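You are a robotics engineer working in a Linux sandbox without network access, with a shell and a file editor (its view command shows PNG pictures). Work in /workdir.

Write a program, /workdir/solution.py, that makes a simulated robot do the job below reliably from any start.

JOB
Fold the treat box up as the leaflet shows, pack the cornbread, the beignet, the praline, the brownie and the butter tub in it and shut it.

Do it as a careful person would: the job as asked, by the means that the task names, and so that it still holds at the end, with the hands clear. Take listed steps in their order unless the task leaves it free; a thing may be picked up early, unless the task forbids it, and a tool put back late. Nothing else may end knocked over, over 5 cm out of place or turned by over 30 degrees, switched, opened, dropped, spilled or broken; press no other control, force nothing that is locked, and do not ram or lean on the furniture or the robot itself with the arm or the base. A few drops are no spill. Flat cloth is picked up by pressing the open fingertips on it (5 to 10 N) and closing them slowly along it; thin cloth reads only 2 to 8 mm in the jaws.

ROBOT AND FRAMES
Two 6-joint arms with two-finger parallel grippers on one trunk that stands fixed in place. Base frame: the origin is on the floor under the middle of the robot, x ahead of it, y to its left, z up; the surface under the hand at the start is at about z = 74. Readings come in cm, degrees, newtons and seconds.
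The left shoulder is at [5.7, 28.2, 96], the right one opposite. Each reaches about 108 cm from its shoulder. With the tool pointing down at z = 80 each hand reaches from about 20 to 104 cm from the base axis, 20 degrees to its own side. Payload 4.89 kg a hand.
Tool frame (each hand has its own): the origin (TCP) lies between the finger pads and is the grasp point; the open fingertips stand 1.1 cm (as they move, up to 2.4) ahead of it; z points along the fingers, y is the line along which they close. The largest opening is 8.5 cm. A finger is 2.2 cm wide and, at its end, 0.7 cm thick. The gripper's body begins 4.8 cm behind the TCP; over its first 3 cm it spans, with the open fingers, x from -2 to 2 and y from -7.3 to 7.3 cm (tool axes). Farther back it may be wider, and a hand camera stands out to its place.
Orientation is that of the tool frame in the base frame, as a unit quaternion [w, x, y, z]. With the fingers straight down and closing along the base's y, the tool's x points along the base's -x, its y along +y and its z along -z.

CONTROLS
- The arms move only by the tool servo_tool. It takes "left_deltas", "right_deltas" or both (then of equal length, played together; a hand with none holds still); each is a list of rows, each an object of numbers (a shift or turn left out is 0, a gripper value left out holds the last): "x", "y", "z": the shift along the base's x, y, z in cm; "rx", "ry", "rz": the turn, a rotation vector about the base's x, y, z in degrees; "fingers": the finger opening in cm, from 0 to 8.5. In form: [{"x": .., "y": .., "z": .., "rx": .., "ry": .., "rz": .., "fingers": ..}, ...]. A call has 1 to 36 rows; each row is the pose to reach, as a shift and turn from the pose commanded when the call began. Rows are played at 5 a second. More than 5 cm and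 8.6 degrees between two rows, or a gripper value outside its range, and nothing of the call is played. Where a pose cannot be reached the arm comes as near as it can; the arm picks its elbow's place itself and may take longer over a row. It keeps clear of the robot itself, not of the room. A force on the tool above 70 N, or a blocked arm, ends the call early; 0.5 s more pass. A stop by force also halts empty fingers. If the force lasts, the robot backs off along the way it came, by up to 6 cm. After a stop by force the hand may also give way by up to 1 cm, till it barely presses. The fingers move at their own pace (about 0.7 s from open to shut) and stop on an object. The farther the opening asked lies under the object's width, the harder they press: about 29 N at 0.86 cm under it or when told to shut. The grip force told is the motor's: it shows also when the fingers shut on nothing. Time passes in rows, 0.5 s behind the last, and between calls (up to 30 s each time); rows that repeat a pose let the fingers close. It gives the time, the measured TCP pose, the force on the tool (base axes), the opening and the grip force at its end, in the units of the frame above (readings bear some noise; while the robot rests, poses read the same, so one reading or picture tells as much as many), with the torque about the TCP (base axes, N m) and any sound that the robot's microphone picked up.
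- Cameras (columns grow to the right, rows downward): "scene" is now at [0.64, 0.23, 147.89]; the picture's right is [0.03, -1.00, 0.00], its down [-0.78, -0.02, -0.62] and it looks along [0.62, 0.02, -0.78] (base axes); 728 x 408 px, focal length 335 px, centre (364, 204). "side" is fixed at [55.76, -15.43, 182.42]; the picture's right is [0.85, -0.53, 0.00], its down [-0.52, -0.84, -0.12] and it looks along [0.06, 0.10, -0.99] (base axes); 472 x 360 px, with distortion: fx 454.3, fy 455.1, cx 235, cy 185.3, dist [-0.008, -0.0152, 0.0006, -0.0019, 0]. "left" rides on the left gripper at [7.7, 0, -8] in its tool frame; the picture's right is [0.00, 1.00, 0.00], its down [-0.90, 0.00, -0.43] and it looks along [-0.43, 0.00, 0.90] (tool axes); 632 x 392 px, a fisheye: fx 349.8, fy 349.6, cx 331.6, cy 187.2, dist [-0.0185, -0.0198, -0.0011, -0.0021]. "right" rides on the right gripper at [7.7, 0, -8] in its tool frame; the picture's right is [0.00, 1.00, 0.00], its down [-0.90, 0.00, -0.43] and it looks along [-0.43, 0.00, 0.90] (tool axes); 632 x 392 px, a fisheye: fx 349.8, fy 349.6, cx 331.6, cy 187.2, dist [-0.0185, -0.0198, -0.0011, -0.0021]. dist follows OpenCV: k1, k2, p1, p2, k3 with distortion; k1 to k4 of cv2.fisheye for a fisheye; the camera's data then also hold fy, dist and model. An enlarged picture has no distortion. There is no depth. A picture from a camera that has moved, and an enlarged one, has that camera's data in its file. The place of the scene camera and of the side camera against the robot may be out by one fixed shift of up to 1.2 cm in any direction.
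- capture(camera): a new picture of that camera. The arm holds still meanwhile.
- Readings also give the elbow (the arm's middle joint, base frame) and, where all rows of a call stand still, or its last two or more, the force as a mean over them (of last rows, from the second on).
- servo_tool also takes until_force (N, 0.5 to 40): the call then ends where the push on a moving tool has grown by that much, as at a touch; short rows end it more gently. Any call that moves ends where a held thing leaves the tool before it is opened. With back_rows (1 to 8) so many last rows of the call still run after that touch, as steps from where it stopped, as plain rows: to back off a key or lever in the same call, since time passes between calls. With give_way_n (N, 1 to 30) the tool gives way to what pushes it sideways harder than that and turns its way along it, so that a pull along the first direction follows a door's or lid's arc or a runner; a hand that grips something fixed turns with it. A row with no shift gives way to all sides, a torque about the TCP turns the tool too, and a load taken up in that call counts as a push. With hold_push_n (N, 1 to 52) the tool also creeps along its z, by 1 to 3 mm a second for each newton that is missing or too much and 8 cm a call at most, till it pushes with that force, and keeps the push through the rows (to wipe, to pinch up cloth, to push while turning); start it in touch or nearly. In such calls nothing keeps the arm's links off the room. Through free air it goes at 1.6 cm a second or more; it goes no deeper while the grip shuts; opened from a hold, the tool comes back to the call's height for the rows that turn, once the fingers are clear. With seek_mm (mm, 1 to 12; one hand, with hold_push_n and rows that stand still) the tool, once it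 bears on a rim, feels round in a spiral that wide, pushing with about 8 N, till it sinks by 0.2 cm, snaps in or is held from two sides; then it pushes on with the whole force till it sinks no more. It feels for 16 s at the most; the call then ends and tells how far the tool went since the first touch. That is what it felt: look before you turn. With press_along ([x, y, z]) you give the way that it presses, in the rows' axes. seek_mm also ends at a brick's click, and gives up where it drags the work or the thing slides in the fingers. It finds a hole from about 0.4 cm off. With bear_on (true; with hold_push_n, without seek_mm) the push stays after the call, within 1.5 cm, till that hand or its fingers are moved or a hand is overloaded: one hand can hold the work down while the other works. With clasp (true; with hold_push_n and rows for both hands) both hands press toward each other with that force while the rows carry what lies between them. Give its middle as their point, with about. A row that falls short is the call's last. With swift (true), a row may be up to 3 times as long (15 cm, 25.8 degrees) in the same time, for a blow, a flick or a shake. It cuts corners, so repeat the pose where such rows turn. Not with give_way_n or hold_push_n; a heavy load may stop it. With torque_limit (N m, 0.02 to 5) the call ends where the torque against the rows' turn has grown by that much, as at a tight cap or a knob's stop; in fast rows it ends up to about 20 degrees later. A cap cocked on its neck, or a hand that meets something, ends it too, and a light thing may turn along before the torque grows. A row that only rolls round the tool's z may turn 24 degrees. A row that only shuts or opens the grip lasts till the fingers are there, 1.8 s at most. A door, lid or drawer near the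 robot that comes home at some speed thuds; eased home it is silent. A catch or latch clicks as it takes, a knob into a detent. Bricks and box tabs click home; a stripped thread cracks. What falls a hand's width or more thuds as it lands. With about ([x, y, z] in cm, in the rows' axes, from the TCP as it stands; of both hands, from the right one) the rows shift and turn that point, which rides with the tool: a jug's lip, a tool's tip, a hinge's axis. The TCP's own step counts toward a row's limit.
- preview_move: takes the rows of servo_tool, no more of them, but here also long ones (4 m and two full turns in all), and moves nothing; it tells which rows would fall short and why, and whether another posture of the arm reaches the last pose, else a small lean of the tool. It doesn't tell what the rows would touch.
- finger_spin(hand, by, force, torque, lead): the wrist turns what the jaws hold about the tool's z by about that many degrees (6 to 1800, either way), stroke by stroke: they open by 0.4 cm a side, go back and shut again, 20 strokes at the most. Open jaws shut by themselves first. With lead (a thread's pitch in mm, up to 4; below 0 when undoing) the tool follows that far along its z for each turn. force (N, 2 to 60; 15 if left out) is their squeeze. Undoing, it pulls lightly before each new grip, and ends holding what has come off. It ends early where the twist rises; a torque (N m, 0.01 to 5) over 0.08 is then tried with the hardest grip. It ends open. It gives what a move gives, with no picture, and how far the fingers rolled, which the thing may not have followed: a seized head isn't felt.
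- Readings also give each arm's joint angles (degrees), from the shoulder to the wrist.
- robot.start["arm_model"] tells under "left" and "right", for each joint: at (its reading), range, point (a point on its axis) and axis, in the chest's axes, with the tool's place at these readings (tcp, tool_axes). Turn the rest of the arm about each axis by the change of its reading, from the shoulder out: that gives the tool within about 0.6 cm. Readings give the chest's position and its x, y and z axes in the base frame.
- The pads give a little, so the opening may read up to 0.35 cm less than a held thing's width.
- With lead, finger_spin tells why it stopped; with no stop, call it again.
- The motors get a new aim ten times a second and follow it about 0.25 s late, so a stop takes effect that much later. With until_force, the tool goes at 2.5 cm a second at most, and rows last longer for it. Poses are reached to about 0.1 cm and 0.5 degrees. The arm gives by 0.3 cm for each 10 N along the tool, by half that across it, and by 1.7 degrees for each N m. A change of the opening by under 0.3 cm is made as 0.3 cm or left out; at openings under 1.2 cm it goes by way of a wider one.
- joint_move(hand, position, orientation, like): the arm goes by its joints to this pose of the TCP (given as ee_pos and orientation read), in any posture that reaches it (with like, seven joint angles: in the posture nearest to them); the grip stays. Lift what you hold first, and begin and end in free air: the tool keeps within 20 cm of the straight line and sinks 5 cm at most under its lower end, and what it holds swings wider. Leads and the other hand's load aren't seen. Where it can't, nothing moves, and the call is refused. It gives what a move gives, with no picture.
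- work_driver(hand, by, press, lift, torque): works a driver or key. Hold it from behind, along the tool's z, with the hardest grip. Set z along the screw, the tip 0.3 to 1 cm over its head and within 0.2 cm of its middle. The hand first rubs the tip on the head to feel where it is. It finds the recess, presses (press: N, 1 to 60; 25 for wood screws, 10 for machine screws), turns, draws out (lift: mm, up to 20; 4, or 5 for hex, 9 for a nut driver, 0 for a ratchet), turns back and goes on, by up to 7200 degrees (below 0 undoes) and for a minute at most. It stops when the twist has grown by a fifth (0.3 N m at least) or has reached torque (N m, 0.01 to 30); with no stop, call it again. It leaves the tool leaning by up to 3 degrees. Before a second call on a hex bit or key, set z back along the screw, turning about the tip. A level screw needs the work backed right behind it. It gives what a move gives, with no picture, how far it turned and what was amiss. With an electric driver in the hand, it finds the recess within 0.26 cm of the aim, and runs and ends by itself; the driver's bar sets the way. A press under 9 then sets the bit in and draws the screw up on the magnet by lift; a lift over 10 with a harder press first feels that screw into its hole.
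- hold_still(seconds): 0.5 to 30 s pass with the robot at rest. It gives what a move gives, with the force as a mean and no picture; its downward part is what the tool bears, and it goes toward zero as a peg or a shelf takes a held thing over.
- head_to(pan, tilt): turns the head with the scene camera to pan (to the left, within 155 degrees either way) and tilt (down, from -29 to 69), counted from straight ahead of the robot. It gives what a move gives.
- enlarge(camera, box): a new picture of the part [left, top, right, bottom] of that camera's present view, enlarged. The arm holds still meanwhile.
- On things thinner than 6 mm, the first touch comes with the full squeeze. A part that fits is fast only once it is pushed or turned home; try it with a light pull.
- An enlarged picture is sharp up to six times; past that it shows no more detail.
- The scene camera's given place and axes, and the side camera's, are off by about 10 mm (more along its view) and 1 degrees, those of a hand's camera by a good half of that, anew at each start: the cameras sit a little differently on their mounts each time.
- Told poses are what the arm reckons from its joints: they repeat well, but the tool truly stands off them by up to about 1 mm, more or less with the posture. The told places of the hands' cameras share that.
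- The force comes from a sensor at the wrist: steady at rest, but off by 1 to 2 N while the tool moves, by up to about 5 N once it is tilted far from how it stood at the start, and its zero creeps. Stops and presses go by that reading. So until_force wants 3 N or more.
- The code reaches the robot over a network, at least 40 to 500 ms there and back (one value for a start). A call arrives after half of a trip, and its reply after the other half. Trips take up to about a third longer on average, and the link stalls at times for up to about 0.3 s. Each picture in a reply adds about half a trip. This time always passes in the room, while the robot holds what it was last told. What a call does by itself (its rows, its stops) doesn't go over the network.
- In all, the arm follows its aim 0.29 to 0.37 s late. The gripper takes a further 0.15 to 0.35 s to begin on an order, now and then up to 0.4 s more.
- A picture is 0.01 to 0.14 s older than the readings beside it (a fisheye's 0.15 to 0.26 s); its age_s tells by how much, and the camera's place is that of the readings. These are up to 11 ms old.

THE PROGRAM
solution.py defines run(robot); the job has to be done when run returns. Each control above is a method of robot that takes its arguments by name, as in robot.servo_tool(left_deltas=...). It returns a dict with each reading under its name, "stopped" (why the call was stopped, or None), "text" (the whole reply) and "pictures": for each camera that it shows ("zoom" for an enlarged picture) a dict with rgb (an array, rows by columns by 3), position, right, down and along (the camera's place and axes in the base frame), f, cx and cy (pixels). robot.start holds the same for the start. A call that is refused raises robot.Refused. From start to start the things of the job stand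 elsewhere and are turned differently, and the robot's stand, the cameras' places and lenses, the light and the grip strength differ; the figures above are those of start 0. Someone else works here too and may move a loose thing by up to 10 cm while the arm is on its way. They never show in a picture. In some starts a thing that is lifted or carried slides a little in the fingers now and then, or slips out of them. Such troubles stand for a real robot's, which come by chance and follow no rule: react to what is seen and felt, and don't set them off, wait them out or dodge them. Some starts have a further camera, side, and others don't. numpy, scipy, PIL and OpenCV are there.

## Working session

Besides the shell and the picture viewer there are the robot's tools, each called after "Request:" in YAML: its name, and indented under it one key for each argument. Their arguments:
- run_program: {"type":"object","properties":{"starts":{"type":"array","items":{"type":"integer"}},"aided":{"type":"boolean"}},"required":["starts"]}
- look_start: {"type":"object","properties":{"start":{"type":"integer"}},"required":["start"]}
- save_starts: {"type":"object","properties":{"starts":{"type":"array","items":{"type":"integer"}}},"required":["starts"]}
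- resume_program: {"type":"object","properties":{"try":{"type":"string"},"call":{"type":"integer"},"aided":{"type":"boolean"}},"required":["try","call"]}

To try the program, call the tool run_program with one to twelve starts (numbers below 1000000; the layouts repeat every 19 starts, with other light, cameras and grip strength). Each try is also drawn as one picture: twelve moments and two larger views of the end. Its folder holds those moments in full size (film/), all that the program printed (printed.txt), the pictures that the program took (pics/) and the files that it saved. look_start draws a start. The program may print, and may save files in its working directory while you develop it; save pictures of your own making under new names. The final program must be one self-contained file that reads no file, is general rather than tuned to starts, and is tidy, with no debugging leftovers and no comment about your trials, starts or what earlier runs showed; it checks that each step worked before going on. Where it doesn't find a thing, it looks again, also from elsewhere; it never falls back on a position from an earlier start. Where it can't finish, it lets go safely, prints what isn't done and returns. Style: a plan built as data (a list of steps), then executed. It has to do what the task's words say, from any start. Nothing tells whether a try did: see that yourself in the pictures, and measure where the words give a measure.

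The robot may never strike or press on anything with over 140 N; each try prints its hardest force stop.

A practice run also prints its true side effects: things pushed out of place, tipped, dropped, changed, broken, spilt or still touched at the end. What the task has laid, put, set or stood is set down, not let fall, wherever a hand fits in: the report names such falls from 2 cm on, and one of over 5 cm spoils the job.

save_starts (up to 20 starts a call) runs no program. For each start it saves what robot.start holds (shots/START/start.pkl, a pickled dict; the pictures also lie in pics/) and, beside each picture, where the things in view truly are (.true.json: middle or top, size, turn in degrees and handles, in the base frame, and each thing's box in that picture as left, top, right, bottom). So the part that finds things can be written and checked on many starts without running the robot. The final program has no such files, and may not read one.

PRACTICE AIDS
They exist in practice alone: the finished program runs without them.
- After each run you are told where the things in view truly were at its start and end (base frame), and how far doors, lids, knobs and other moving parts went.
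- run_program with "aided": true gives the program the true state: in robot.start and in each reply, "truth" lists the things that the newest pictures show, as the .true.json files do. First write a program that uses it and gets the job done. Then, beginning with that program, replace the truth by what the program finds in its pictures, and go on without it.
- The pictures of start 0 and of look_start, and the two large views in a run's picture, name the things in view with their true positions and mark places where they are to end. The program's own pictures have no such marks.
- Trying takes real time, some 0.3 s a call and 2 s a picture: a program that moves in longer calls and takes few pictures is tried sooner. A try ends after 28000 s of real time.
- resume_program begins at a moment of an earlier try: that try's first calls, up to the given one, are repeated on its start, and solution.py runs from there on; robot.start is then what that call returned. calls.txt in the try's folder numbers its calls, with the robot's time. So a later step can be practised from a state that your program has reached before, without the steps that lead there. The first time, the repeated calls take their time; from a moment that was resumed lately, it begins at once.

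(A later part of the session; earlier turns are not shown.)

Request:
run_program:
  starts: [222,212,213,214,215,216,217,218,219,220]

```text
start 222: the program ran to its end; ended at 1055 s after 496 calls; force stops 0; side effects: none; picture: runs/101_start222/film.png
truly, at the start (base frame, cm): treat box middle [42.9, -24.2, 74.1], turned 172.0 degrees; cornbread middle [32.0, 27.7, 75.9], turned -86.0 degrees; treat box inside top [42.9, -24.3, 74.2], turned 172.0 degrees; beignet middle [32.1, 11.7, 76.0], turned -87.0 degrees; praline middle [40.2, 23.7, 75.7], turned -70.0 degrees; brownie middle [32.1, 19.7, 75.8], turned -96.0 degrees; butter tub middle [40.3, 15.7, 75.9], turned -90.0 degrees; box leaflet middle [58.1, 16.4, 87.3], turned -90.0 degrees; teal cutting board middle [36.1, 19.7, 74.4], turned -90.0 degrees; treat box left side middle [54.1, -25.7, 74.1], turned to -0.0 degrees (shut 90.0, open 0.0); treat box left front ear middle [55.5, -15.6, 74.1], turned to -0.0 degrees (shut 90.0, open 0.0); treat box left back ear middle [52.7, -35.7, 74.1], turned to 0.0 degrees (shut 90.0, open 0.0); treat box inner wall middle [45.1, -8.3, 74.1], turned to -0.0 degrees (shut 90.0, open 0.0); treat box front wall middle [44.3, -14.1, 74.1], turned to -0.0 degrees (shut 90.0, open 0.0); treat box wall top middle [44.7, -11.2, 74.1], turned to -0.0 degrees (shut 90.0, open 0.0); treat box left lid wing middle [50.4, -45.7, 74.1], turned to 0.0 degrees (shut 90.0, open 0.0)
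truly, at the end (base frame, cm): treat box middle [39.8, -15.7, 74.1], turned -170.0 degrees; cornbread middle [32.0, 27.7, 75.9], turned -86.0 degrees; treat box inside top [39.9, -15.9, 74.2], turned -170.0 degrees; beignet middle [32.1, 11.7, 76.0], turned -87.0 degrees; praline middle [40.2, 23.7, 75.7], turned -70.0 degrees; brownie middle [32.1, 19.7, 75.8], turned -96.0 degrees; butter tub middle [40.3, 15.7, 75.9], turned -90.0 degrees; treat box lid flap middle [42.6, -31.8, 92.4], turned to 59.3 degrees (shut 90.0, open 0.0); treat box left lid wing middle [49.8, -27.0, 85.3], turned to 99.4 degrees (shut 90.0, open 0.0); treat box lid middle [42.3, -30.1, 84.1], turned to 22.7 degrees (shut 90.0, open 0.0); treat box right lid wing middle [34.2, -29.7, 85.3], turned to 97.2 degrees (shut 90.0, open 0.0); treat box wall top middle [38.6, -8.6, 79.5], turned to 87.5 degrees (shut 90.0, open 0.0); treat box left back ear middle [46.7, -21.9, 76.8], turned to 89.7 degrees (shut 90.0, open 0.0); treat box left side middle [48.3, -14.3, 76.8], turned to 90.4 degrees (shut 90.0, open 0.0); treat box right back ear middle [35.4, -23.8, 76.8], turned to 90.2 degrees (shut 90.0, open 0.0); treat box back wall middle [41.5, -25.1, 75.9], turned to 41.8 degrees (shut 90.0, open 0.0)
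truly, parts that move: treat box left side turns from 90 (shut) to 0 (open) degrees: -0 at the start, -0 to 158.8 on the way, 90.4 at the end; treat box left front ear turns from 90 (shut) to 0 (open) degrees: -0 at the start, -63.5 to 152.3 on the way, 89.6 at the end; treat box left back ear turns from 90 (shut) to 0 (open) degrees: 0 at the start, -63.4 to 152.1 on the way, 89.7 at the end; treat box inner wall turns from 90 (shut) to 0 (open) degrees: -0 at the start, -0 to 106.8 on the way, 91.7 at the end; treat box front wall turns from 90 (shut) to 0 (open) degrees: -0 at the start, -0.4 to 90.4 on the way, 89.5 at the end; treat box wall top turns from 90 (shut) to 0 (open) degrees: -0 at the start, -0.2 to 102.2 on the way, 87.5 at the end; treat box left lid wing turns from 90 (shut) to 0 (open) degrees: 0 at the start, 0 to 169 on the way, 99.4 at the end; treat box lid turns from 90 (shut) to 0 (open) degrees: 0 at the start, -0.1 to 46.4 on the way, 22.7 at the end
find the table, the cutting board and the blank
slide the blank to where both hands reach it
fold up the far side
fold up the near side
fold in the near back ear
fold in the far back ear
fold in the near front ear
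fold in the far front ear
fold up the front wall
roll the inner wall over the ears
press the tabs home
slide the tray up to the cutting board
fold up the far wing
fold up the near wing
fold up the flap
lift the lid off the table
fold up the back wall
pack the cornbread
  the cornbread does not lie where it was seen
  the cornbread does not lie where it was seen
  the cornbread does not lie where it was seen
  the cornbread does not lie where it was seen
Not done: pack the cornbread; pack the beignet; pack the praline; pack the brownie; pack the butter tub; shut the lid; take the hands clear

start 212: the program ran to its end; ended at 1197 s after 523 calls; force stops 0; side effects: none; picture: runs/101_start212/film.png
truly, at the start (base frame, cm): treat box middle [39.3, -21.7, 74.1], turned 175.0 degrees; cornbread middle [27.9, 25.5, 75.9], turned -90.0 degrees; treat box inside top [39.3, -21.8, 74.2], turned 175.0 degrees; beignet middle [26.6, 9.5, 76.0], turned -91.0 degrees; praline middle [35.7, 20.9, 75.7], turned -74.0 degrees; brownie middle [27.3, 17.5, 75.8], turned -100.0 degrees; butter tub middle [35.1, 12.9, 75.9], turned -94.0 degrees; box leaflet middle [51.9, 20.5, 87.3], turned -90.0 degrees; treat box left front ear middle [51.5, -12.7, 74.1], turned to -0.0 degrees (shut 90.0, open 0.0); treat box left side middle [50.6, -22.8, 74.1], turned to -0.0 degrees (shut 90.0, open 0.0); treat box front wall middle [40.3, -11.6, 74.1], turned to -0.0 degrees (shut 90.0, open 0.0); treat box wall top middle [40.6, -8.7, 74.1], turned to -0.0 degrees (shut 90.0, open 0.0); treat box inner wall middle [40.9, -5.8, 74.1], turned to -0.0 degrees (shut 90.0, open 0.0); treat box left back ear middle [49.6, -32.9, 74.1], turned to 0.0 degrees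 (shut 90.0, open 0.0); teal cutting board middle [31.3, 17.2, 74.4], turned -94.0 degrees; treat box back wall middle [38.4, -31.8, 74.1], turned to -0.0 degrees (shut 90.0, open 0.0)
truly, at the end (base frame, cm): treat box middle [32.1, -12.8, 74.1], turned -150.0 degrees; cornbread middle [37.1, -15.1, 75.3], turned -153.0 degrees; treat box inside top [32.1, -13.0, 74.2], turned -150.0 degrees; beignet middle [31.4, -18.1, 75.4], turned -150.0 degrees; praline middle [26.8, -13.6, 75.1], turned -61.0 degrees; brownie middle [35.3, -9.0, 75.2], turned -150.0 degrees; butter tub middle [31.1, -11.4, 75.3], turned -117.0 degrees; box leaflet middle [51.9, 20.5, 87.3], turned -90.0 degrees; treat box back wall middle [35.8, -19.4, 76.8], turned to 87.8 degrees (shut 90.0, open 0.0); treat box right back ear middle [30.7, -21.9, 76.7], turned to 89.6 degrees (shut 90.0, open 0.0); treat box left back ear middle [40.6, -16.3, 76.7], turned to 89.6 degrees (shut 90.0, open 0.0); treat box lid middle [32.3, -13.3, 79.5], turned to 92.5 degrees (shut 90.0, open 0.0); treat box right lid wing middle [25.3, -16.9, 77.4], turned to 99.0 degrees (shut 90.0, open 0.0); teal cutting board middle [31.3, 17.2, 74.4], turned -94.0 degrees; treat box right side middle [24.6, -17.1, 76.8], turned to 90.9 degrees (shut 90.0, open 0.0); treat box left lid wing middle [39.0, -9.1, 77.4], turned to 99.7 degrees (shut 90.0, open 0.0)
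truly, parts that move: treat box left front ear turns from 90 (shut) to 0 (open) degrees: -0 at the start, -61.3 to 150.3 on the way, 89.6 at the end; treat box left side turns from 90 (shut) to 0 (open) degrees: -0 at the start, -0 to 158.2 on the way, 91.2 at the end; treat box front wall turns from 90 (shut) to 0 (open) degrees: -0 at the start, -0.1 to 90.5 on the way, 89.5 at the end; treat box wall top turns from 90 (shut) to 0 (open) degrees: -0 at the start, -0 to 103 on the way, 87.7 at the end; treat box inner wall turns from 90 (shut) to 0 (open) degrees: -0 at the start, -0 to 107 on the way, 91.5 at the end; treat box left back ear turns from 90 (shut) to 0 (open) degrees: 0 at the start, -61.3 to 154.5 on the way, 89.6 at the end; treat box back wall turns from 90 (shut) to 0 (open) degrees: -0 at the start, -0.3 to 90.5 on the way, 87.8 at the end; treat box left lid wing turns from 90 (shut) to 0 (open) degrees: 0 at the start, 0 to 169.8 on the way, 99.7 at the end
find the table, the cutting board and the blank
slide the blank to where both hands reach it
fold up the far side
fold up the near side
fold in the near back ear
fold in the far back ear
fold in the near front ear
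fold in the far front ear
fold up the front wall
roll the inner wall over the ears
press the tabs home
slide the tray up to the cutting board
fold up the far wing
fold up the near wing
fold up the flap
lift the lid off the table
fold up the back wall
pack the cornbread
pack the beignet
pack the praline
pack the brownie
pack the butter tub
shut the lid
take the hands clear
The box is folded, packed and shut.

start 213: the program ran to its end; ended at 1061 s after 544 calls; force stops 0; side effects: none; picture: runs/101_start213/film.png
truly, at the start (base frame, cm): treat box middle [46.2, -26.1, 74.1], turned 169.0 degrees; cornbread middle [31.0, 19.3, 75.9], turned -86.0 degrees; treat box inside top [46.1, -26.2, 74.2], turned 169.0 degrees; beignet middle [30.9, 3.3, 76.0], turned -87.0 degrees; praline middle [39.1, 15.2, 75.7], turned -70.0 degrees; brownie middle [30.9, 11.3, 75.8], turned -96.0 degrees; butter tub middle [39.1, 7.2, 75.9], turned -90.0 degrees; treat box front wall middle [48.2, -16.2, 74.1], turned to -0.0 degrees (shut 90.0, open 0.0); treat box wall top middle [48.7, -13.3, 74.1], turned to -0.0 degrees (shut 90.0, open 0.0); treat box left front ear middle [59.2, -18.4, 74.1], turned to -0.0 degrees (shut 90.0, open 0.0); treat box inner wall middle [49.3, -10.4, 74.1], turned to -0.0 degrees (shut 90.0, open 0.0); treat box left side middle [57.2, -28.4, 74.1], turned to -0.0 degrees (shut 90.0, open 0.0); treat box right front ear middle [37.1, -13.9, 74.1], turned to -0.0 degrees (shut 90.0, open 0.0); treat box right side middle [35.1, -23.9, 74.1], turned to -0.0 degrees (shut 90.0, open 0.0); box leaflet middle [56.6, 14.4, 87.3], turned -89.0 degrees; treat box back wall middle [44.1, -36.1, 74.1], turned to -0.0 degrees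 (shut 90.0, open 0.0)
truly, at the end (base frame, cm): treat box middle [38.2, -18.2, 74.1], turned -161.0 degrees; cornbread middle [42.6, -21.3, 75.3], turned -161.0 degrees; treat box inside top [38.2, -18.3, 74.2], turned -161.0 degrees; beignet middle [36.5, -23.5, 75.4], turned -70.0 degrees; praline middle [32.6, -18.1, 75.1], turned -71.0 degrees; brownie middle [41.5, -15.2, 75.2], turned -160.0 degrees; butter tub middle [37.3, -16.7, 75.3], turned -109.0 degrees; treat box back wall middle [40.7, -25.3, 76.8], turned to 87.8 degrees (shut 90.0, open 0.0); treat box lid middle [38.4, -18.7, 79.5], turned to 92.1 degrees (shut 90.0, open 0.0); treat box right back ear middle [35.2, -26.9, 76.7], turned to 89.5 degrees (shut 90.0, open 0.0); treat box left back ear middle [45.9, -23.1, 76.8], turned to 89.5 degrees (shut 90.0, open 0.0); treat box right lid wing middle [30.7, -21.0, 77.4], turned to 97.9 degrees (shut 90.0, open 0.0); box leaflet middle [56.6, 14.4, 87.3], turned -89.0 degrees; treat box left lid wing middle [45.7, -15.7, 77.4], turned to 98.9 degrees (shut 90.0, open 0.0); treat box right side middle [30.1, -21.0, 76.8], turned to 90.7 degrees (shut 90.0, open 0.0); treat box left side middle [46.3, -15.3, 76.8], turned to 90.4 degrees (shut 90.0, open 0.0)
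truly, parts that move: treat box front wall turns from 90 (shut) to 0 (open) degrees: -0 at the start, -0.4 to 90.5 on the way, 89.5 at the end; treat box wall top turns from 90 (shut) to 0 (open) degrees: -0 at the start, -0.1 to 102.9 on the way, 87.4 at the end; treat box left front ear turns from 90 (shut) to 0 (open) degrees: -0 at the start, -70 to 149 on the way, 89.6 at the end; treat box inner wall turns from 90 (shut) to 0 (open) degrees: -0 at the start, -0 to 107.1 on the way, 91.8 at the end; treat box left side turns from 90 (shut) to 0 (open) degrees: -0 at the start, -0 to 160.7 on the way, 90.4 at the end; treat box right front ear turns from 90 (shut) to 0 (open) degrees: -0 at the start, -54.8 to 153.2 on the way, 89.6 at the end; treat box right side turns from 90 (shut) to 0 (open) degrees: -0 at the start, -0 to 156.4 on the way, 90.7 at the end; treat box back wall turns from 90 (shut) to 0 (open) degrees: -0 at the start, -0.6 to 90.5 on the way, 87.8 at the end
find the table, the cutting board and the blank
slide the blank to where both hands reach it
fold up the far side
fold up the near side
fold in the near back ear
fold in the far back ear
fold in the near front ear
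fold in the far front ear
fold up the front wall
roll the inner wall over the ears
press the tabs home
slide the tray up to the cutting board
fold up the far wing
fold up the near wing
fold up the flap
lift the lid off the table
fold up the back wall
pack the cornbread
pack the beignet
pack the praline
pack the brownie
pack the butter tub
shut the lid
take the hands clear
The box is folded, packed and shut.

start 214: the program ran to its end; ended at 1082 s after 547 calls; force stops 0; side effects: none; picture: runs/101_start214/film.png
truly, at the start (base frame, cm): treat box middle [68.9, -23.1, 74.1], turned 178.0 degrees; cornbread middle [57.0, 21.4, 75.9], turned -86.0 degrees; treat box inside top [68.9, -23.2, 74.2], turned 178.0 degrees; beignet middle [57.0, 5.4, 76.0], turned -87.0 degrees; praline middle [65.2, 17.3, 75.7], turned -70.0 degrees; brownie middle [57.0, 13.4, 75.8], turned -96.0 degrees; butter tub middle [65.2, 9.3, 75.9], turned -90.0 degrees; treat box right side middle [57.6, -22.6, 74.1], turned to -0.0 degrees (shut 90.0, open 0.0); treat box right back ear middle [57.2, -32.7, 74.1], turned to 0.0 degrees (shut 90.0, open 0.0); treat box right front ear middle [58.0, -12.5, 74.1], turned to -0.0 degrees (shut 90.0, open 0.0); teal cutting board middle [61.0, 13.4, 74.4], turned -90.0 degrees; treat box back wall middle [68.5, -33.3, 74.1], turned to -0.0 degrees (shut 90.0, open 0.0); treat box front wall middle [69.3, -12.9, 74.1], turned to -0.0 degrees (shut 90.0, open 0.0); treat box wall top middle [69.4, -10.0, 74.1], turned to -0.0 degrees (shut 90.0, open 0.0); treat box right lid wing middle [57.7, -43.0, 74.1], turned to 0.0 degrees (shut 90.0, open 0.0); box leaflet middle [81.9, 20.5, 87.3], turned -90.0 degrees
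truly, at the end (base frame, cm): treat box middle [67.6, -10.8, 74.1], turned 179.0 degrees; cornbread middle [70.7, -15.4, 75.3], turned -92.0 degrees; treat box inside top [67.6, -11.0, 74.2], turned 179.0 degrees; beignet middle [64.3, -15.3, 75.4], turned -91.0 degrees; praline middle [62.7, -9.1, 75.1], turned -91.0 degrees; brownie middle [72.0, -9.3, 75.2], turned -91.0 degrees; butter tub middle [67.4, -9.2, 75.3], turned -107.0 degrees; treat box right back ear middle [61.8, -18.0, 76.7], turned to 89.6 degrees (shut 90.0, open 0.0); treat box right lid wing middle [59.7, -10.9, 77.3], turned to 98.8 degrees (shut 90.0, open 0.0); treat box right side middle [59.0, -10.7, 76.8], turned to 90.8 degrees (shut 90.0, open 0.0); treat box back wall middle [67.5, -18.4, 76.8], turned to 87.8 degrees (shut 90.0, open 0.0); teal cutting board middle [61.0, 13.4, 74.4], turned -90.0 degrees; treat box lid middle [67.6, -11.4, 79.4], turned to 92.8 degrees (shut 90.0, open 0.0)
truly, parts that move: treat box right side turns from 90 (shut) to 0 (open) degrees: -0 at the start, -0 to 156.1 on the way, 90.8 at the end; treat box right back ear turns from 90 (shut) to 0 (open) degrees: 0 at the start, -53.4 to 153.8 on the way, 89.6 at the end; treat box right front ear turns from 90 (shut) to 0 (open) degrees: -0 at the start, -53.5 to 160 on the way, 89.6 at the end; treat box back wall turns from 90 (shut) to 0 (open) degrees: -0 at the start, -0.3 to 90.5 on the way, 87.8 at the end; treat box front wall turns from 90 (shut) to 0 (open) degrees: -0 at the start, -0.1 to 90.5 on the way, 89.5 at the end; treat box wall top turns from 90 (shut) to 0 (open) degrees: -0 at the start, -0 to 103 on the way, 87.8 at the end; treat box right lid wing turns from 90 (shut) to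 0 (open) degrees: 0 at the start, 0 to 168.6 on the way, 98.8 at the end; treat box left lid wing turns from 90 (shut) to 0 (open) degrees: 0 at the start, 0 to 169.8 on the way, 99.5 at the end
find the table, the cutting board and the blank
slide the blank to where both hands reach it
fold up the far side
fold up the near side
fold in the near back ear
fold in the far back ear
fold in the near front ear
fold in the far front ear
fold up the front wall
roll the inner wall over the ears
press the tabs home
slide the tray up to the cutting board
fold up the far wing
fold up the near wing
fold up the flap
lift the lid off the table
fold up the back wall
pack the cornbread
pack the beignet
pack the praline
  a move ended early (stopped in row 3 (left hand): the held thing left the tool; the commanded pose is now the measured one)
pack the brownie
pack the butter tub
shut the lid
take the hands clear
The box is folded, packed and shut.

start 215: the program ran to its end; ended at 1115 s after 528 calls; force stops 0; side effects: none; picture: runs/101_start215/film.png
truly, at the start (base frame, cm): treat box middle [37.9, -25.4, 74.1], turned -162.0 degrees; cornbread middle [32.2, 21.2, 75.9], turned -84.0 degrees; treat box inside top [37.9, -25.5, 74.2], turned -162.0 degrees; beignet middle [32.6, 5.2, 76.0], turned -85.0 degrees; praline middle [40.5, 17.4, 75.7], turned -68.0 degrees; brownie middle [32.4, 13.2, 75.8], turned -94.0 degrees; butter tub middle [40.7, 9.4, 75.9], turned -88.0 degrees; door lever middle [72.2, 61.2, 102.1], turned to -0.0 degrees (shut 0.0, open 40.0); box leaflet middle [57.6, 15.8, 87.3], turned -91.0 degrees; treat box left back ear middle [51.8, -31.4, 74.1], turned to 0.0 degrees (shut 90.0, open 0.0); treat box left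 lid wing middle [54.1, -41.4, 74.1], turned to 0.0 degrees (shut 90.0, open 0.0); treat box left side middle [48.6, -21.8, 74.1], turned to -0.0 degrees (shut 90.0, open 0.0); treat box back wall middle [41.1, -35.1, 74.1], turned to -0.0 degrees (shut 90.0, open 0.0); treat box lid middle [44.2, -44.4, 74.1], turned to 0.0 degrees (shut 90.0, open 0.0); treat box left front ear middle [45.4, -12.2, 74.1], turned to -0.0 degrees (shut 90.0, open 0.0); treat box lid flap middle [47.2, -53.3, 74.1], turned to 0.0 degrees (shut 90.0, open 0.0)
truly, at the end (base frame, cm): treat box middle [39.0, -17.1, 74.1], turned -160.0 degrees; cornbread middle [43.5, -20.3, 75.3], turned -162.0 degrees; treat box inside top [39.1, -17.2, 74.2], turned -160.0 degrees; beignet middle [37.4, -22.6, 75.4], turned -67.0 degrees; praline middle [33.6, -17.1, 75.1], turned -70.0 degrees; brownie middle [42.8, -14.0, 75.2], turned -160.0 degrees; butter tub middle [38.2, -15.8, 75.3], turned -116.0 degrees; treat box back wall middle [41.5, -24.2, 76.8], turned to 87.8 degrees (shut 90.0, open 0.0); treat box right back ear middle [36.1, -25.8, 76.7], turned to 89.5 degrees (shut 90.0, open 0.0); treat box lid middle [39.2, -17.6, 79.5], turned to 91.9 degrees (shut 90.0, open 0.0); treat box left back ear middle [46.8, -22.0, 76.7], turned to 89.5 degrees (shut 90.0, open 0.0); box leaflet middle [57.6, 15.8, 87.3], turned -91.0 degrees; treat box right lid wing middle [31.6, -19.9, 77.5], turned to 97.4 degrees (shut 90.0, open 0.0); treat box right side middle [30.9, -19.9, 76.8], turned to 90.5 degrees (shut 90.0, open 0.0); treat box left lid wing middle [46.6, -14.6, 77.5], turned to 97.8 degrees (shut 90.0, open 0.0); treat box left side middle [47.1, -14.2, 76.8], turned to 90.5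 degrees (shut 90.0, open 0.0)
truly, parts that move: door lever turns from 0 (shut) to 40 (open) degrees: -0 at the start, -0 to -0 on the way, -0 at the end; treat box left back ear turns from 90 (shut) to 0 (open) degrees: 0 at the start, -53.9 to 153.8 on the way, 89.5 at the end; treat box left lid wing turns from 90 (shut) to 0 (open) degrees: 0 at the start, 0 to 167.1 on the way, 97.8 at the end; treat box left side turns from 90 (shut) to 0 (open) degrees: -0 at the start, -0 to 156.2 on the way, 90.5 at the end; treat box back wall turns from 90 (shut) to 0 (open) degrees: -0 at the start, -0.3 to 90.5 on the way, 87.8 at the end; treat box lid turns from 90 (shut) to 0 (open) degrees: 0 at the start, -0.2 to 91.9 on the way, 91.9 at the end; treat box left front ear turns from 90 (shut) to 0 (open) degrees: -0 at the start, -54 to 153.7 on the way, 89.6 at the end; treat box lid flap turns from 90 (shut) to 0 (open) degrees: 0 at the start, 0 to 106.1 on the way, 87.9 at the end
find the table, the cutting board and the blank
slide the blank to where both hands reach it
fold up the far side
fold up the near side
fold in the near back ear
fold in the far back ear
fold in the near front ear
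fold in the far front ear
fold up the front wall
roll the inner wall over the ears
press the tabs home
slide the tray up to the cutting board
fold up the far wing
fold up the near wing
fold up the flap
lift the lid off the table
fold up the back wall
pack the cornbread
pack the beignet
pack the praline
pack the brownie
pack the butter tub
shut the lid
take the hands clear
The box is folded, packed and shut.

start 216: the program ran to its end; ended at 1140 s after 586 calls; force stops 0; side effects: none; picture: runs/101_start216/film.png
truly, at the start (base frame, cm): treat box middle [46.2, -25.0, 74.1], turned 163.0 degrees; cornbread middle [31.4, 21.5, 75.9], turned -84.0 degrees; treat box inside top [46.1, -25.1, 74.2], turned 163.0 degrees; beignet middle [32.0, 5.5, 76.0], turned -85.0 degrees; praline middle [39.8, 17.8, 75.7], turned -68.0 degrees; brownie middle [31.7, 13.5, 75.8], turned -94.0 degrees; butter tub middle [40.1, 9.8, 75.9], turned -88.0 degrees; box leaflet middle [56.9, 15.5, 87.3], turned -90.0 degrees; treat box left side middle [56.9, -28.4, 74.1], turned to -0.0 degrees (shut 90.0, open 0.0); treat box left front ear middle [60.0, -18.7, 74.1], turned to -0.0 degrees (shut 90.0, open 0.0); treat box front wall middle [49.2, -15.3, 74.1], turned to -0.0 degrees (shut 90.0, open 0.0); treat box left back ear middle [53.9, -38.1, 74.1], turned to 0.0 degrees (shut 90.0, open 0.0); treat box wall top middle [50.1, -12.5, 74.1], turned to -0.0 degrees (shut 90.0, open 0.0); teal cutting board middle [35.7, 13.6, 74.4], turned -88.0 degrees; treat box inner wall middle [51.0, -9.8, 74.1], turned to -0.0 degrees (shut 90.0, open 0.0); treat box back wall middle [43.1, -34.7, 74.1], turned to -0.0 degrees (shut 90.0, open 0.0)
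truly, at the end (base frame, cm): treat box middle [38.7, -17.4, 74.1], turned -161.0 degrees; cornbread middle [43.2, -20.4, 75.3], turned -161.0 degrees; treat box inside top [38.7, -17.5, 74.2], turned -161.0 degrees; beignet middle [36.9, -22.6, 75.4], turned -70.0 degrees; praline middle [33.5, -17.2, 75.1], turned -71.0 degrees; brownie middle [42.7, -14.1, 75.2], turned -160.0 degrees; butter tub middle [38.0, -15.8, 75.3], turned -104.0 degrees; treat box back wall middle [41.2, -24.6, 76.8], turned to 87.8 degrees (shut 90.0, open 0.0); treat box right back ear middle [35.7, -26.1, 76.7], turned to 89.6 degrees (shut 90.0, open 0.0); treat box lid middle [38.9, -17.9, 79.4], turned to 92.6 degrees (shut 90.0, open 0.0); treat box left back ear middle [46.4, -22.4, 76.7], turned to 89.6 degrees (shut 90.0, open 0.0); box leaflet middle [56.9, 15.5, 87.3], turned -90.0 degrees; treat box right lid wing middle [31.2, -20.3, 77.4], turned to 97.1 degrees (shut 90.0, open 0.0); treat box right side middle [30.6, -20.2, 76.8], turned to 91.1 degrees (shut 90.0, open 0.0); treat box left lid wing middle [46.2, -15.0, 77.4], turned to 98.0 degrees (shut 90.0, open 0.0); treat box left side middle [46.7, -14.6, 76.8], turned to 91.2 degrees (shut 90.0, open 0.0)
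truly, parts that move: treat box left side turns from 90 (shut) to 0 (open) degrees: -0 at the start, -0 to 159.5 on the way, 91.2 at the end; treat box left front ear turns from 90 (shut) to 0 (open) degrees: -0 at the start, -65.9 to 151.6 on the way, 89.6 at the end; treat box front wall turns from 90 (shut) to 0 (open) degrees: -0 at the start, -0.5 to 90.4 on the way, 89.5 at the end; treat box left back ear turns from 90 (shut) to 0 (open) degrees: 0 at the start, -65.9 to 153.7 on the way, 89.6 at the end; treat box wall top turns from 90 (shut) to 0 (open) degrees: -0 at the start, -0.4 to 103.1 on the way, 88.1 at the end; treat box inner wall turns from 90 (shut) to 0 (open) degrees: -0 at the start, -0 to 105.2 on the way, 91.2 at the end; treat box back wall turns from 90 (shut) to 0 (open) degrees: -0 at the start, -0.7 to 90.5 on the way, 87.8 at the end; treat box lid turns from 90 (shut) to 0 (open) degrees: 0 at the start, -0.2 to 92.6 on the way, 92.6 at the end
find the table, the cutting board and the blank
slide the blank to where both hands reach it
fold up the far side
fold up the near side
fold in the near back ear
fold in the far back ear
fold in the near front ear
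fold in the far front ear
fold up the front wall
roll the inner wall over the ears
press the tabs home
slide the tray up to the cutting board
fold up the far wing
fold up the near wing
fold up the flap
lift the lid off the table
fold up the back wall
pack the cornbread
  a move ended early (stopped in row 3 (right hand): the held thing left the tool; the commanded pose is now the measured one)
pack the beignet
pack the praline
pack the brownie
pack the butter tub
shut the lid
take the hands clear
The box is folded, packed and shut.

start 217: the program ran to its end; ended at 1238 s after 551 calls; force stops 0; side effects: none; picture: runs/101_start217/film.png
truly, at the start (base frame, cm): treat box middle [35.7, -15.6, 74.1], turned -165.0 degrees; cornbread middle [35.5, 17.1, 75.9], turned 97.0 degrees; treat box inside top [35.7, -15.7, 74.2], turned -165.0 degrees; beignet middle [34.7, 33.1, 76.0], turned 96.0 degrees; praline middle [27.1, 20.7, 75.7], turned 113.0 degrees; brownie middle [35.1, 25.1, 75.8], turned 87.0 degrees; butter tub middle [26.7, 28.7, 75.9], turned 93.0 degrees; door lever middle [67.2, 71.1, 102.1], turned to -0.0 degrees (shut 0.0, open 40.0); treat box left side middle [46.6, -12.6, 74.1], turned to -0.0 degrees (shut 90.0, open 0.0); treat box left front ear middle [43.9, -2.8, 74.1], turned to -0.0 degrees (shut 90.0, open 0.0); treat box left back ear middle [49.2, -22.4, 74.1], turned to 0.0 degrees (shut 90.0, open 0.0); box leaflet middle [51.9, 25.5, 87.3], turned -90.0 degrees; treat box front wall middle [33.0, -5.7, 74.1], turned to -0.0 degrees (shut 90.0, open 0.0); treat box back wall middle [38.3, -25.4, 74.1], turned to -0.0 degrees (shut 90.0, open 0.0); treat box left lid wing middle [51.0, -32.5, 74.1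], turned to 0.0 degrees (shut 90.0, open 0.0); treat box wall top middle [32.2, -2.9, 74.1], turned to -0.0 degrees (shut 90.0, open 0.0)
truly, at the end (base frame, cm): treat box middle [38.5, -4.8, 74.1], turned 179.0 degrees; cornbread middle [41.6, -9.1, 75.3], turned 89.0 degrees; treat box inside top [38.5, -4.9, 74.2], turned 179.0 degrees; beignet middle [35.1, -9.3, 75.4], turned 90.0 degrees; praline middle [33.4, -2.9, 75.1], turned 89.0 degrees; brownie middle [42.6, -3.0, 75.2], turned 89.0 degrees; butter tub middle [37.9, -2.9, 75.3], turned 69.0 degrees; box leaflet middle [51.9, 25.5, 87.3], turned -90.0 degrees; teal cutting board middle [31.1, 24.9, 74.4], turned 93.0 degrees; treat box back wall middle [38.4, -12.3, 76.8], turned to 87.8 degrees (shut 90.0, open 0.0); treat box left back ear middle [44.1, -12.1, 76.7], turned to 89.6 degrees (shut 90.0, open 0.0); treat box right back ear middle [32.7, -11.9, 76.8], turned to 89.5 degrees (shut 90.0, open 0.0); treat box lid middle [38.5, -5.3, 79.4], turned to 92.6 degrees (shut 90.0, open 0.0); treat box left lid wing middle [46.4, -5.1, 77.4], turned to 98.8 degrees (shut 90.0, open 0.0); treat box wall top middle [38.6, 2.5, 79.5], turned to 88.1 degrees (shut 90.0, open 0.0); treat box left side middle [47.1, -4.9, 76.8], turned to 91.2 degrees (shut 90.0, open 0.0)
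truly, parts that move: door lever turns from 0 (shut) to 40 (open) degrees: -0 at the start, -0 to -0 on the way, -0 at the end; treat box left side turns from 90 (shut) to 0 (open) degrees: -0 at the start, -0 to 159 on the way, 91.2 at the end; treat box left front ear turns from 90 (shut) to 0 (open) degrees: -0 at the start, -64.2 to 150.1 on the way, 89.6 at the end; treat box left back ear turns from 90 (shut) to 0 (open) degrees: 0 at the start, -64.2 to 153.1 on the way, 89.6 at the end; treat box front wall turns from 90 (shut) to 0 (open) degrees: -0 at the start, -0.1 to 90.5 on the way, 89.5 at the end; treat box back wall turns from 90 (shut) to 0 (open) degrees: -0 at the start, -0.3 to 90.5 on the way, 87.8 at the end; treat box left lid wing turns from 90 (shut) to 0 (open) degrees: 0 at the start, 0 to 168 on the way, 98.8 at the end; treat box wall top turns from 90 (shut) to 0 (open) degrees: -0 at the start, -0 to 102.6 on the way, 88.1 at the end
find the table, the cutting board and the blank
slide the blank to where both hands reach it
fold up the far side
fold up the near side
fold in the near back ear
fold in the far back ear
fold in the near front ear
fold in the far front ear
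fold up the front wall
roll the inner wall over the ears
press the tabs home
slide the tray up to the cutting board
fold up the far wing
fold up the near wing
fold up the flap
lift the lid off the table
fold up the back wall
pack the cornbread
pack the beignet
pack the praline
pack the brownie
pack the butter tub
shut the lid
take the hands clear
The box is folded, packed and shut.

start 218: the program ran to its end; ended at 1209 s after 548 calls; force stops 0; side effects: none; picture: runs/101_start218/film.png
truly, at the start (base frame, cm): treat box middle [50.1, -17.3, 74.1], turned 165.0 degrees; cornbread middle [32.6, 32.5, 75.9], turned -87.0 degrees; treat box inside top [50.0, -17.4, 74.2], turned 165.0 degrees; beignet middle [32.5, 16.5, 76.0], turned -88.0 degrees; praline middle [40.8, 28.4, 75.7], turned -71.0 degrees; brownie middle [32.6, 24.5, 75.8], turned -97.0 degrees; butter tub middle [40.7, 20.4, 75.9], turned -91.0 degrees; door lever middle [72.2, 71.1, 102.1], turned to -0.0 degrees (shut 0.0, open 40.0); treat box inner wall middle [54.3, -1.9, 74.1], turned to -0.0 degrees (shut 90.0, open 0.0); treat box wall top middle [53.6, -4.7, 74.1], turned to -0.0 degrees (shut 90.0, open 0.0); treat box front wall middle [52.8, -7.5, 74.1], turned to -0.0 degrees (shut 90.0, open 0.0); treat box left front ear middle [63.6, -10.6, 74.1], turned to -0.0 degrees (shut 90.0, open 0.0); treat box right front ear middle [41.9, -4.5, 74.1], turned to -0.0 degrees (shut 90.0, open 0.0); box leaflet middle [56.8, 26.6, 87.3], turned -89.0 degrees; treat box left side middle [61.0, -20.4, 74.1], turned to -0.0 degrees (shut 90.0, open 0.0); treat box right side middle [39.2, -14.3, 74.1], turned to -0.0 degrees (shut 90.0, open 0.0)
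truly, at the end (base frame, cm): treat box middle [43.3, -4.5, 74.1], turned 179.0 degrees; cornbread middle [46.5, -8.8, 75.3], turned -92.0 degrees; treat box inside top [43.3, -4.6, 74.2], turned 179.0 degrees; beignet middle [40.1, -8.8, 75.4], turned -90.0 degrees; praline middle [38.4, -2.7, 75.1], turned -82.0 degrees; brownie middle [47.7, -2.8, 75.2], turned -90.0 degrees; butter tub middle [43.2, -2.8, 75.3], turned -107.0 degrees; box leaflet middle [56.8, 26.6, 87.3], turned -89.0 degrees; teal cutting board middle [36.6, 24.4, 74.4], turned -91.0 degrees; treat box back wall middle [43.2, -12.1, 76.8], turned to 87.8 degrees (shut 90.0, open 0.0); treat box right back ear middle [37.5, -11.6, 76.7], turned to 89.6 degrees (shut 90.0, open 0.0); treat box left back ear middle [48.9, -11.9, 76.7], turned to 89.6 degrees (shut 90.0, open 0.0); treat box lid middle [43.3, -5.1, 79.4], turned to 92.6 degrees (shut 90.0, open 0.0); treat box wall top middle [43.5, 2.7, 79.5], turned to 87.9 degrees (shut 90.0, open 0.0); treat box right lid wing middle [35.4, -4.6, 77.4], turned to 98.6 degrees (shut 90.0, open 0.0); treat box left lid wing middle [51.3, -4.9, 77.4], turned to 99.2 degrees (shut 90.0, open 0.0)
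truly, parts that move: door lever turns from 0 (shut) to 40 (open) degrees: -0 at the start, -0 to -0 on the way, -0 at the end; treat box inner wall turns from 90 (shut) to 0 (open) degrees: -0 at the start, -0 to 108 on the way, 91.3 at the end; treat box wall top turns from 90 (shut) to 0 (open) degrees: -0 at the start, -0 to 102.9 on the way, 87.9 at the end; treat box front wall turns from 90 (shut) to 0 (open) degrees: -0 at the start, -0.1 to 90.5 on the way, 89.5 at the end; treat box left front ear turns from 90 (shut) to 0 (open) degrees: -0 at the start, -64.9 to 150.2 on the way, 89.6 at the end; treat box right front ear turns from 90 (shut) to 0 (open) degrees: -0 at the start, -55.5 to 153.3 on the way, 89.6 at the end; treat box left side turns from 90 (shut) to 0 (open) degrees: -0 at the start, -0 to 159.2 on the way, 91.2 at the end; treat box right side turns from 90 (shut) to 0 (open) degrees: -0 at the start, -0 to 156.6 on the way, 91.1 at the end
find the table, the cutting board and the blank
slide the blank to where both hands reach it
fold up the far side
fold up the near side
fold in the near back ear
fold in the far back ear
fold in the near front ear
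fold in the far front ear
fold up the front wall
roll the inner wall over the ears
press the tabs home
slide the tray up to the cutting board
fold up the far wing
fold up the near wing
fold up the flap
lift the lid off the table
fold up the back wall
pack the cornbread
pack the beignet
pack the praline
pack the brownie
pack the butter tub
shut the lid
take the hands clear
The box is folded, packed and shut.

start 219: the program ran to its end; ended at 1357 s after 571 calls; force stops 0; side effects: none; picture: runs/101_start219/film.png
truly, at the start (base frame, cm): treat box middle [38.0, -29.3, 74.1], turned 158.0 degrees; cornbread middle [27.0, 15.6, 75.9], turned -88.0 degrees; treat box inside top [37.9, -29.4, 74.2], turned 158.0 degrees; beignet middle [26.3, -0.3, 76.0], turned -89.0 degrees; praline middle [35.0, 11.3, 75.7], turned -72.0 degrees; brownie middle [26.6, 7.6, 75.8], turned -98.0 degrees; butter tub middle [34.7, 3.3, 75.9], turned -92.0 degrees; box leaflet middle [51.9, 15.5, 87.3], turned -90.0 degrees; treat box left front ear middle [52.3, -24.1, 74.1], turned to -0.0 degrees (shut 90.0, open 0.0); treat box left side middle [48.4, -33.5, 74.1], turned to -0.0 degrees (shut 90.0, open 0.0); treat box front wall middle [41.8, -19.8, 74.1], turned to -0.0 degrees (shut 90.0, open 0.0); treat box wall top middle [42.9, -17.1, 74.1], turned to -0.0 degrees (shut 90.0, open 0.0); treat box inner wall middle [44.0, -14.5, 74.1], turned to -0.0 degrees (shut 90.0, open 0.0); treat box left back ear middle [44.6, -42.9, 74.1], turned to 0.0 degrees (shut 90.0, open 0.0); treat box back wall middle [34.1, -38.7, 74.1], turned to -0.0 degrees (shut 90.0, open 0.0); teal cutting board middle [30.6, 7.5, 74.4], turned -92.0 degrees
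truly, at the end (base frame, cm): treat box middle [31.8, -20.1, 74.1], turned -150.0 degrees; cornbread middle [36.8, -22.4, 75.3], turned -152.0 degrees; treat box inside top [31.9, -20.2, 74.2], turned -150.0 degrees; beignet middle [31.2, -25.6, 75.4], turned -149.0 degrees; praline middle [26.6, -21.1, 75.1], turned -60.0 degrees; brownie middle [35.4, -16.3, 75.2], turned -150.0 degrees; butter tub middle [30.8, -18.9, 75.3], turned -108.0 degrees; treat box back wall middle [35.6, -26.7, 76.8], turned to 87.8 degrees (shut 90.0, open 0.0); box leaflet middle [51.9, 15.5, 87.3], turned -90.0 degrees; treat box left back ear middle [40.4, -23.5, 76.7], turned to 89.6 degrees (shut 90.0, open 0.0); treat box lid middle [32.1, -20.6, 79.4], turned to 93.0 degrees (shut 90.0, open 0.0); treat box right back ear middle [30.6, -29.2, 76.7], turned to 89.6 degrees (shut 90.0, open 0.0); treat box left lid wing middle [38.8, -16.3, 77.3], turned to 99.7 degrees (shut 90.0, open 0.0); treat box left side middle [39.2, -15.8, 76.8], turned to 91.2 degrees (shut 90.0, open 0.0); treat box right lid wing middle [25.1, -24.3, 77.3], turned to 98.7 degrees (shut 90.0, open 0.0); treat box right side middle [24.5, -24.4, 76.8], turned to 91.2 degrees (shut 90.0, open 0.0)
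truly, parts that move: treat box left front ear turns from 90 (shut) to 0 (open) degrees: -0 at the start, -61.6 to 152.3 on the way, 89.6 at the end; treat box left side turns from 90 (shut) to 0 (open) degrees: -0 at the start, -0 to 158.2 on the way, 91.2 at the end; treat box front wall turns from 90 (shut) to 0 (open) degrees: -0 at the start, -0.1 to 90.5 on the way, 89.5 at the end; treat box wall top turns from 90 (shut) to 0 (open) degrees: -0 at the start, -0 to 103.1 on the way, 87.8 at the end; treat box inner wall turns from 90 (shut) to 0 (open) degrees: -0 at the start, -0 to 106.1 on the way, 91.4 at the end; treat box left back ear turns from 90 (shut) to 0 (open) degrees: 0 at the start, -61.5 to 153.3 on the way, 89.6 at the end; treat box back wall turns from 90 (shut) to 0 (open) degrees: -0 at the start, -0.2 to 90.4 on the way, 87.8 at the end; treat box left lid wing turns from 90 (shut) to 0 (open) degrees: 0 at the start, 0 to 169.4 on the way, 99.7 at the end
find the table, the cutting board and the blank
slide the blank to where both hands reach it
fold up the far side
fold up the near side
fold in the near back ear
fold in the far back ear
fold in the near front ear
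fold in the far front ear
fold up the front wall
roll the inner wall over the ears
press the tabs home
slide the tray up to the cutting board
fold up the far wing
fold up the near wing
fold up the flap
lift the lid off the table
fold up the back wall
pack the cornbread
pack the beignet
pack the praline
pack the brownie
pack the butter tub
shut the lid
take the hands clear
The box is folded, packed and shut.

start 220: the program ran to its end; ended at 1072 s after 526 calls; force stops 0; side effects: none; picture: runs/101_start220/film.png
truly, at the start (base frame, cm): treat box middle [40.0, -21.5, 74.1], turned -169.0 degrees; cornbread middle [26.7, 19.7, 75.9], turned -85.0 degrees; treat box inside top [40.1, -21.6, 74.2], turned -169.0 degrees; beignet middle [27.1, 3.7, 76.0], turned -86.0 degrees; praline middle [35.0, 15.8, 75.7], turned -69.0 degrees; brownie middle [26.9, 11.7, 75.8], turned -95.0 degrees; butter tub middle [35.2, 7.8, 75.9], turned -89.0 degrees; box leaflet middle [51.6, 20.0, 87.3], turned -89.0 degrees; treat box left lid wing middle [54.2, -39.3, 74.1], turned to 0.0 degrees (shut 90.0, open 0.0); treat box left back ear middle [53.1, -29.1, 74.1], turned to 0.0 degrees (shut 90.0, open 0.0); treat box lid middle [44.0, -41.0, 74.1], turned to 0.0 degrees (shut 90.0, open 0.0); treat box lid flap middle [45.8, -50.2, 74.1], turned to 0.0 degrees (shut 90.0, open 0.0); treat box left side middle [51.1, -19.2, 74.1], turned to -0.0 degrees (shut 90.0, open 0.0); treat box back wall middle [42.0, -31.4, 74.1], turned to -0.0 degrees (shut 90.0, open 0.0); door lever middle [67.2, 66.1, 102.1], turned to -0.0 degrees (shut 0.0, open 40.0); teal cutting board middle [30.9, 11.7, 74.4], turned -89.0 degrees
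truly, at the end (base frame, cm): treat box middle [31.8, -15.4, 74.1], turned -150.0 degrees; cornbread middle [36.8, -17.6, 75.3], turned -152.0 degrees; treat box inside top [31.9, -15.5, 74.2], turned -150.0 degrees; beignet middle [31.3, -20.8, 75.4], turned -147.0 degrees; praline middle [26.5, -16.3, 75.1], turned -60.0 degrees; brownie middle [35.2, -11.6, 75.2], turned -149.0 degrees; butter tub middle [30.8, -14.2, 75.3], turned -112.0 degrees; box leaflet middle [51.6, 20.0, 87.3], turned -89.0 degrees; treat box back wall middle [35.6, -22.0, 76.8], turned to 87.8 degrees (shut 90.0, open 0.0); treat box right back ear middle [30.5, -24.5, 76.7], turned to 89.5 degrees (shut 90.0, open 0.0); treat box left back ear middle [40.4, -18.9, 76.8], turned to 89.5 degrees (shut 90.0, open 0.0); treat box lid middle [32.1, -15.9, 79.6], turned to 91.8 degrees (shut 90.0, open 0.0); treat box right lid wing middle [25.0, -19.6, 77.5], turned to 97.5 degrees (shut 90.0, open 0.0); treat box left lid wing middle [38.9, -11.6, 77.5], turned to 96.2 degrees (shut 90.0, open 0.0); treat box right side middle [24.4, -19.7, 76.8], turned to 90.8 degrees (shut 90.0, open 0.0); treat box left side middle [39.3, -11.2, 76.8], turned to 90.0 degrees (shut 90.0, open 0.0)
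truly, parts that move: treat box left lid wing turns from 90 (shut) to 0 (open) degrees: 0 at the start, 0 to 164.7 on the way, 96.2 at the end; treat box left back ear turns from 90 (shut) to 0 (open) degrees: 0 at the start, -44.6 to 150.9 on the way, 89.5 at the end; treat box lid turns from 90 (shut) to 0 (open) degrees: 0 at the start, -0.2 to 91.8 on the way, 91.8 at the end; treat box lid flap turns from 90 (shut) to 0 (open) degrees: 0 at the start, 0 to 108.1 on the way, 88.1 at the end; treat box left side turns from 90 (shut) to 0 (open) degrees: -0 at the start, -0 to 154 on the way, 90 at the end; treat box back wall turns from 90 (shut) to 0 (open) degrees: -0 at the start, -0.5 to 90.5 on the way, 87.8 at the end; door lever turns from 0 (shut) to 40 (open) degrees: -0 at the start, -0 to -0 on the way, -0 at the end; treat box right lid wing turns from 90 (shut) to 0 (open) degrees: 0 at the start, 0 to 166.5 on the way, 97.5 at the end
find the table, the cutting board and the blank
slide the blank to where both hands reach it
fold up the far side
fold up the near side
fold in the near back ear
fold in the far back ear
fold in the near front ear
fold in the far front ear
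fold up the front wall
roll the inner wall over the ears
press the tabs home
slide the tray up to the cutting board
fold up the far wing
fold up the near wing
fold up the flap
lift the lid off the table
fold up the back wall
pack the cornbread
pack the beignet
pack the praline
pack the brownie
pack the butter tub
shut the lid
take the hands clear
The box is folded, packed and shut.
```

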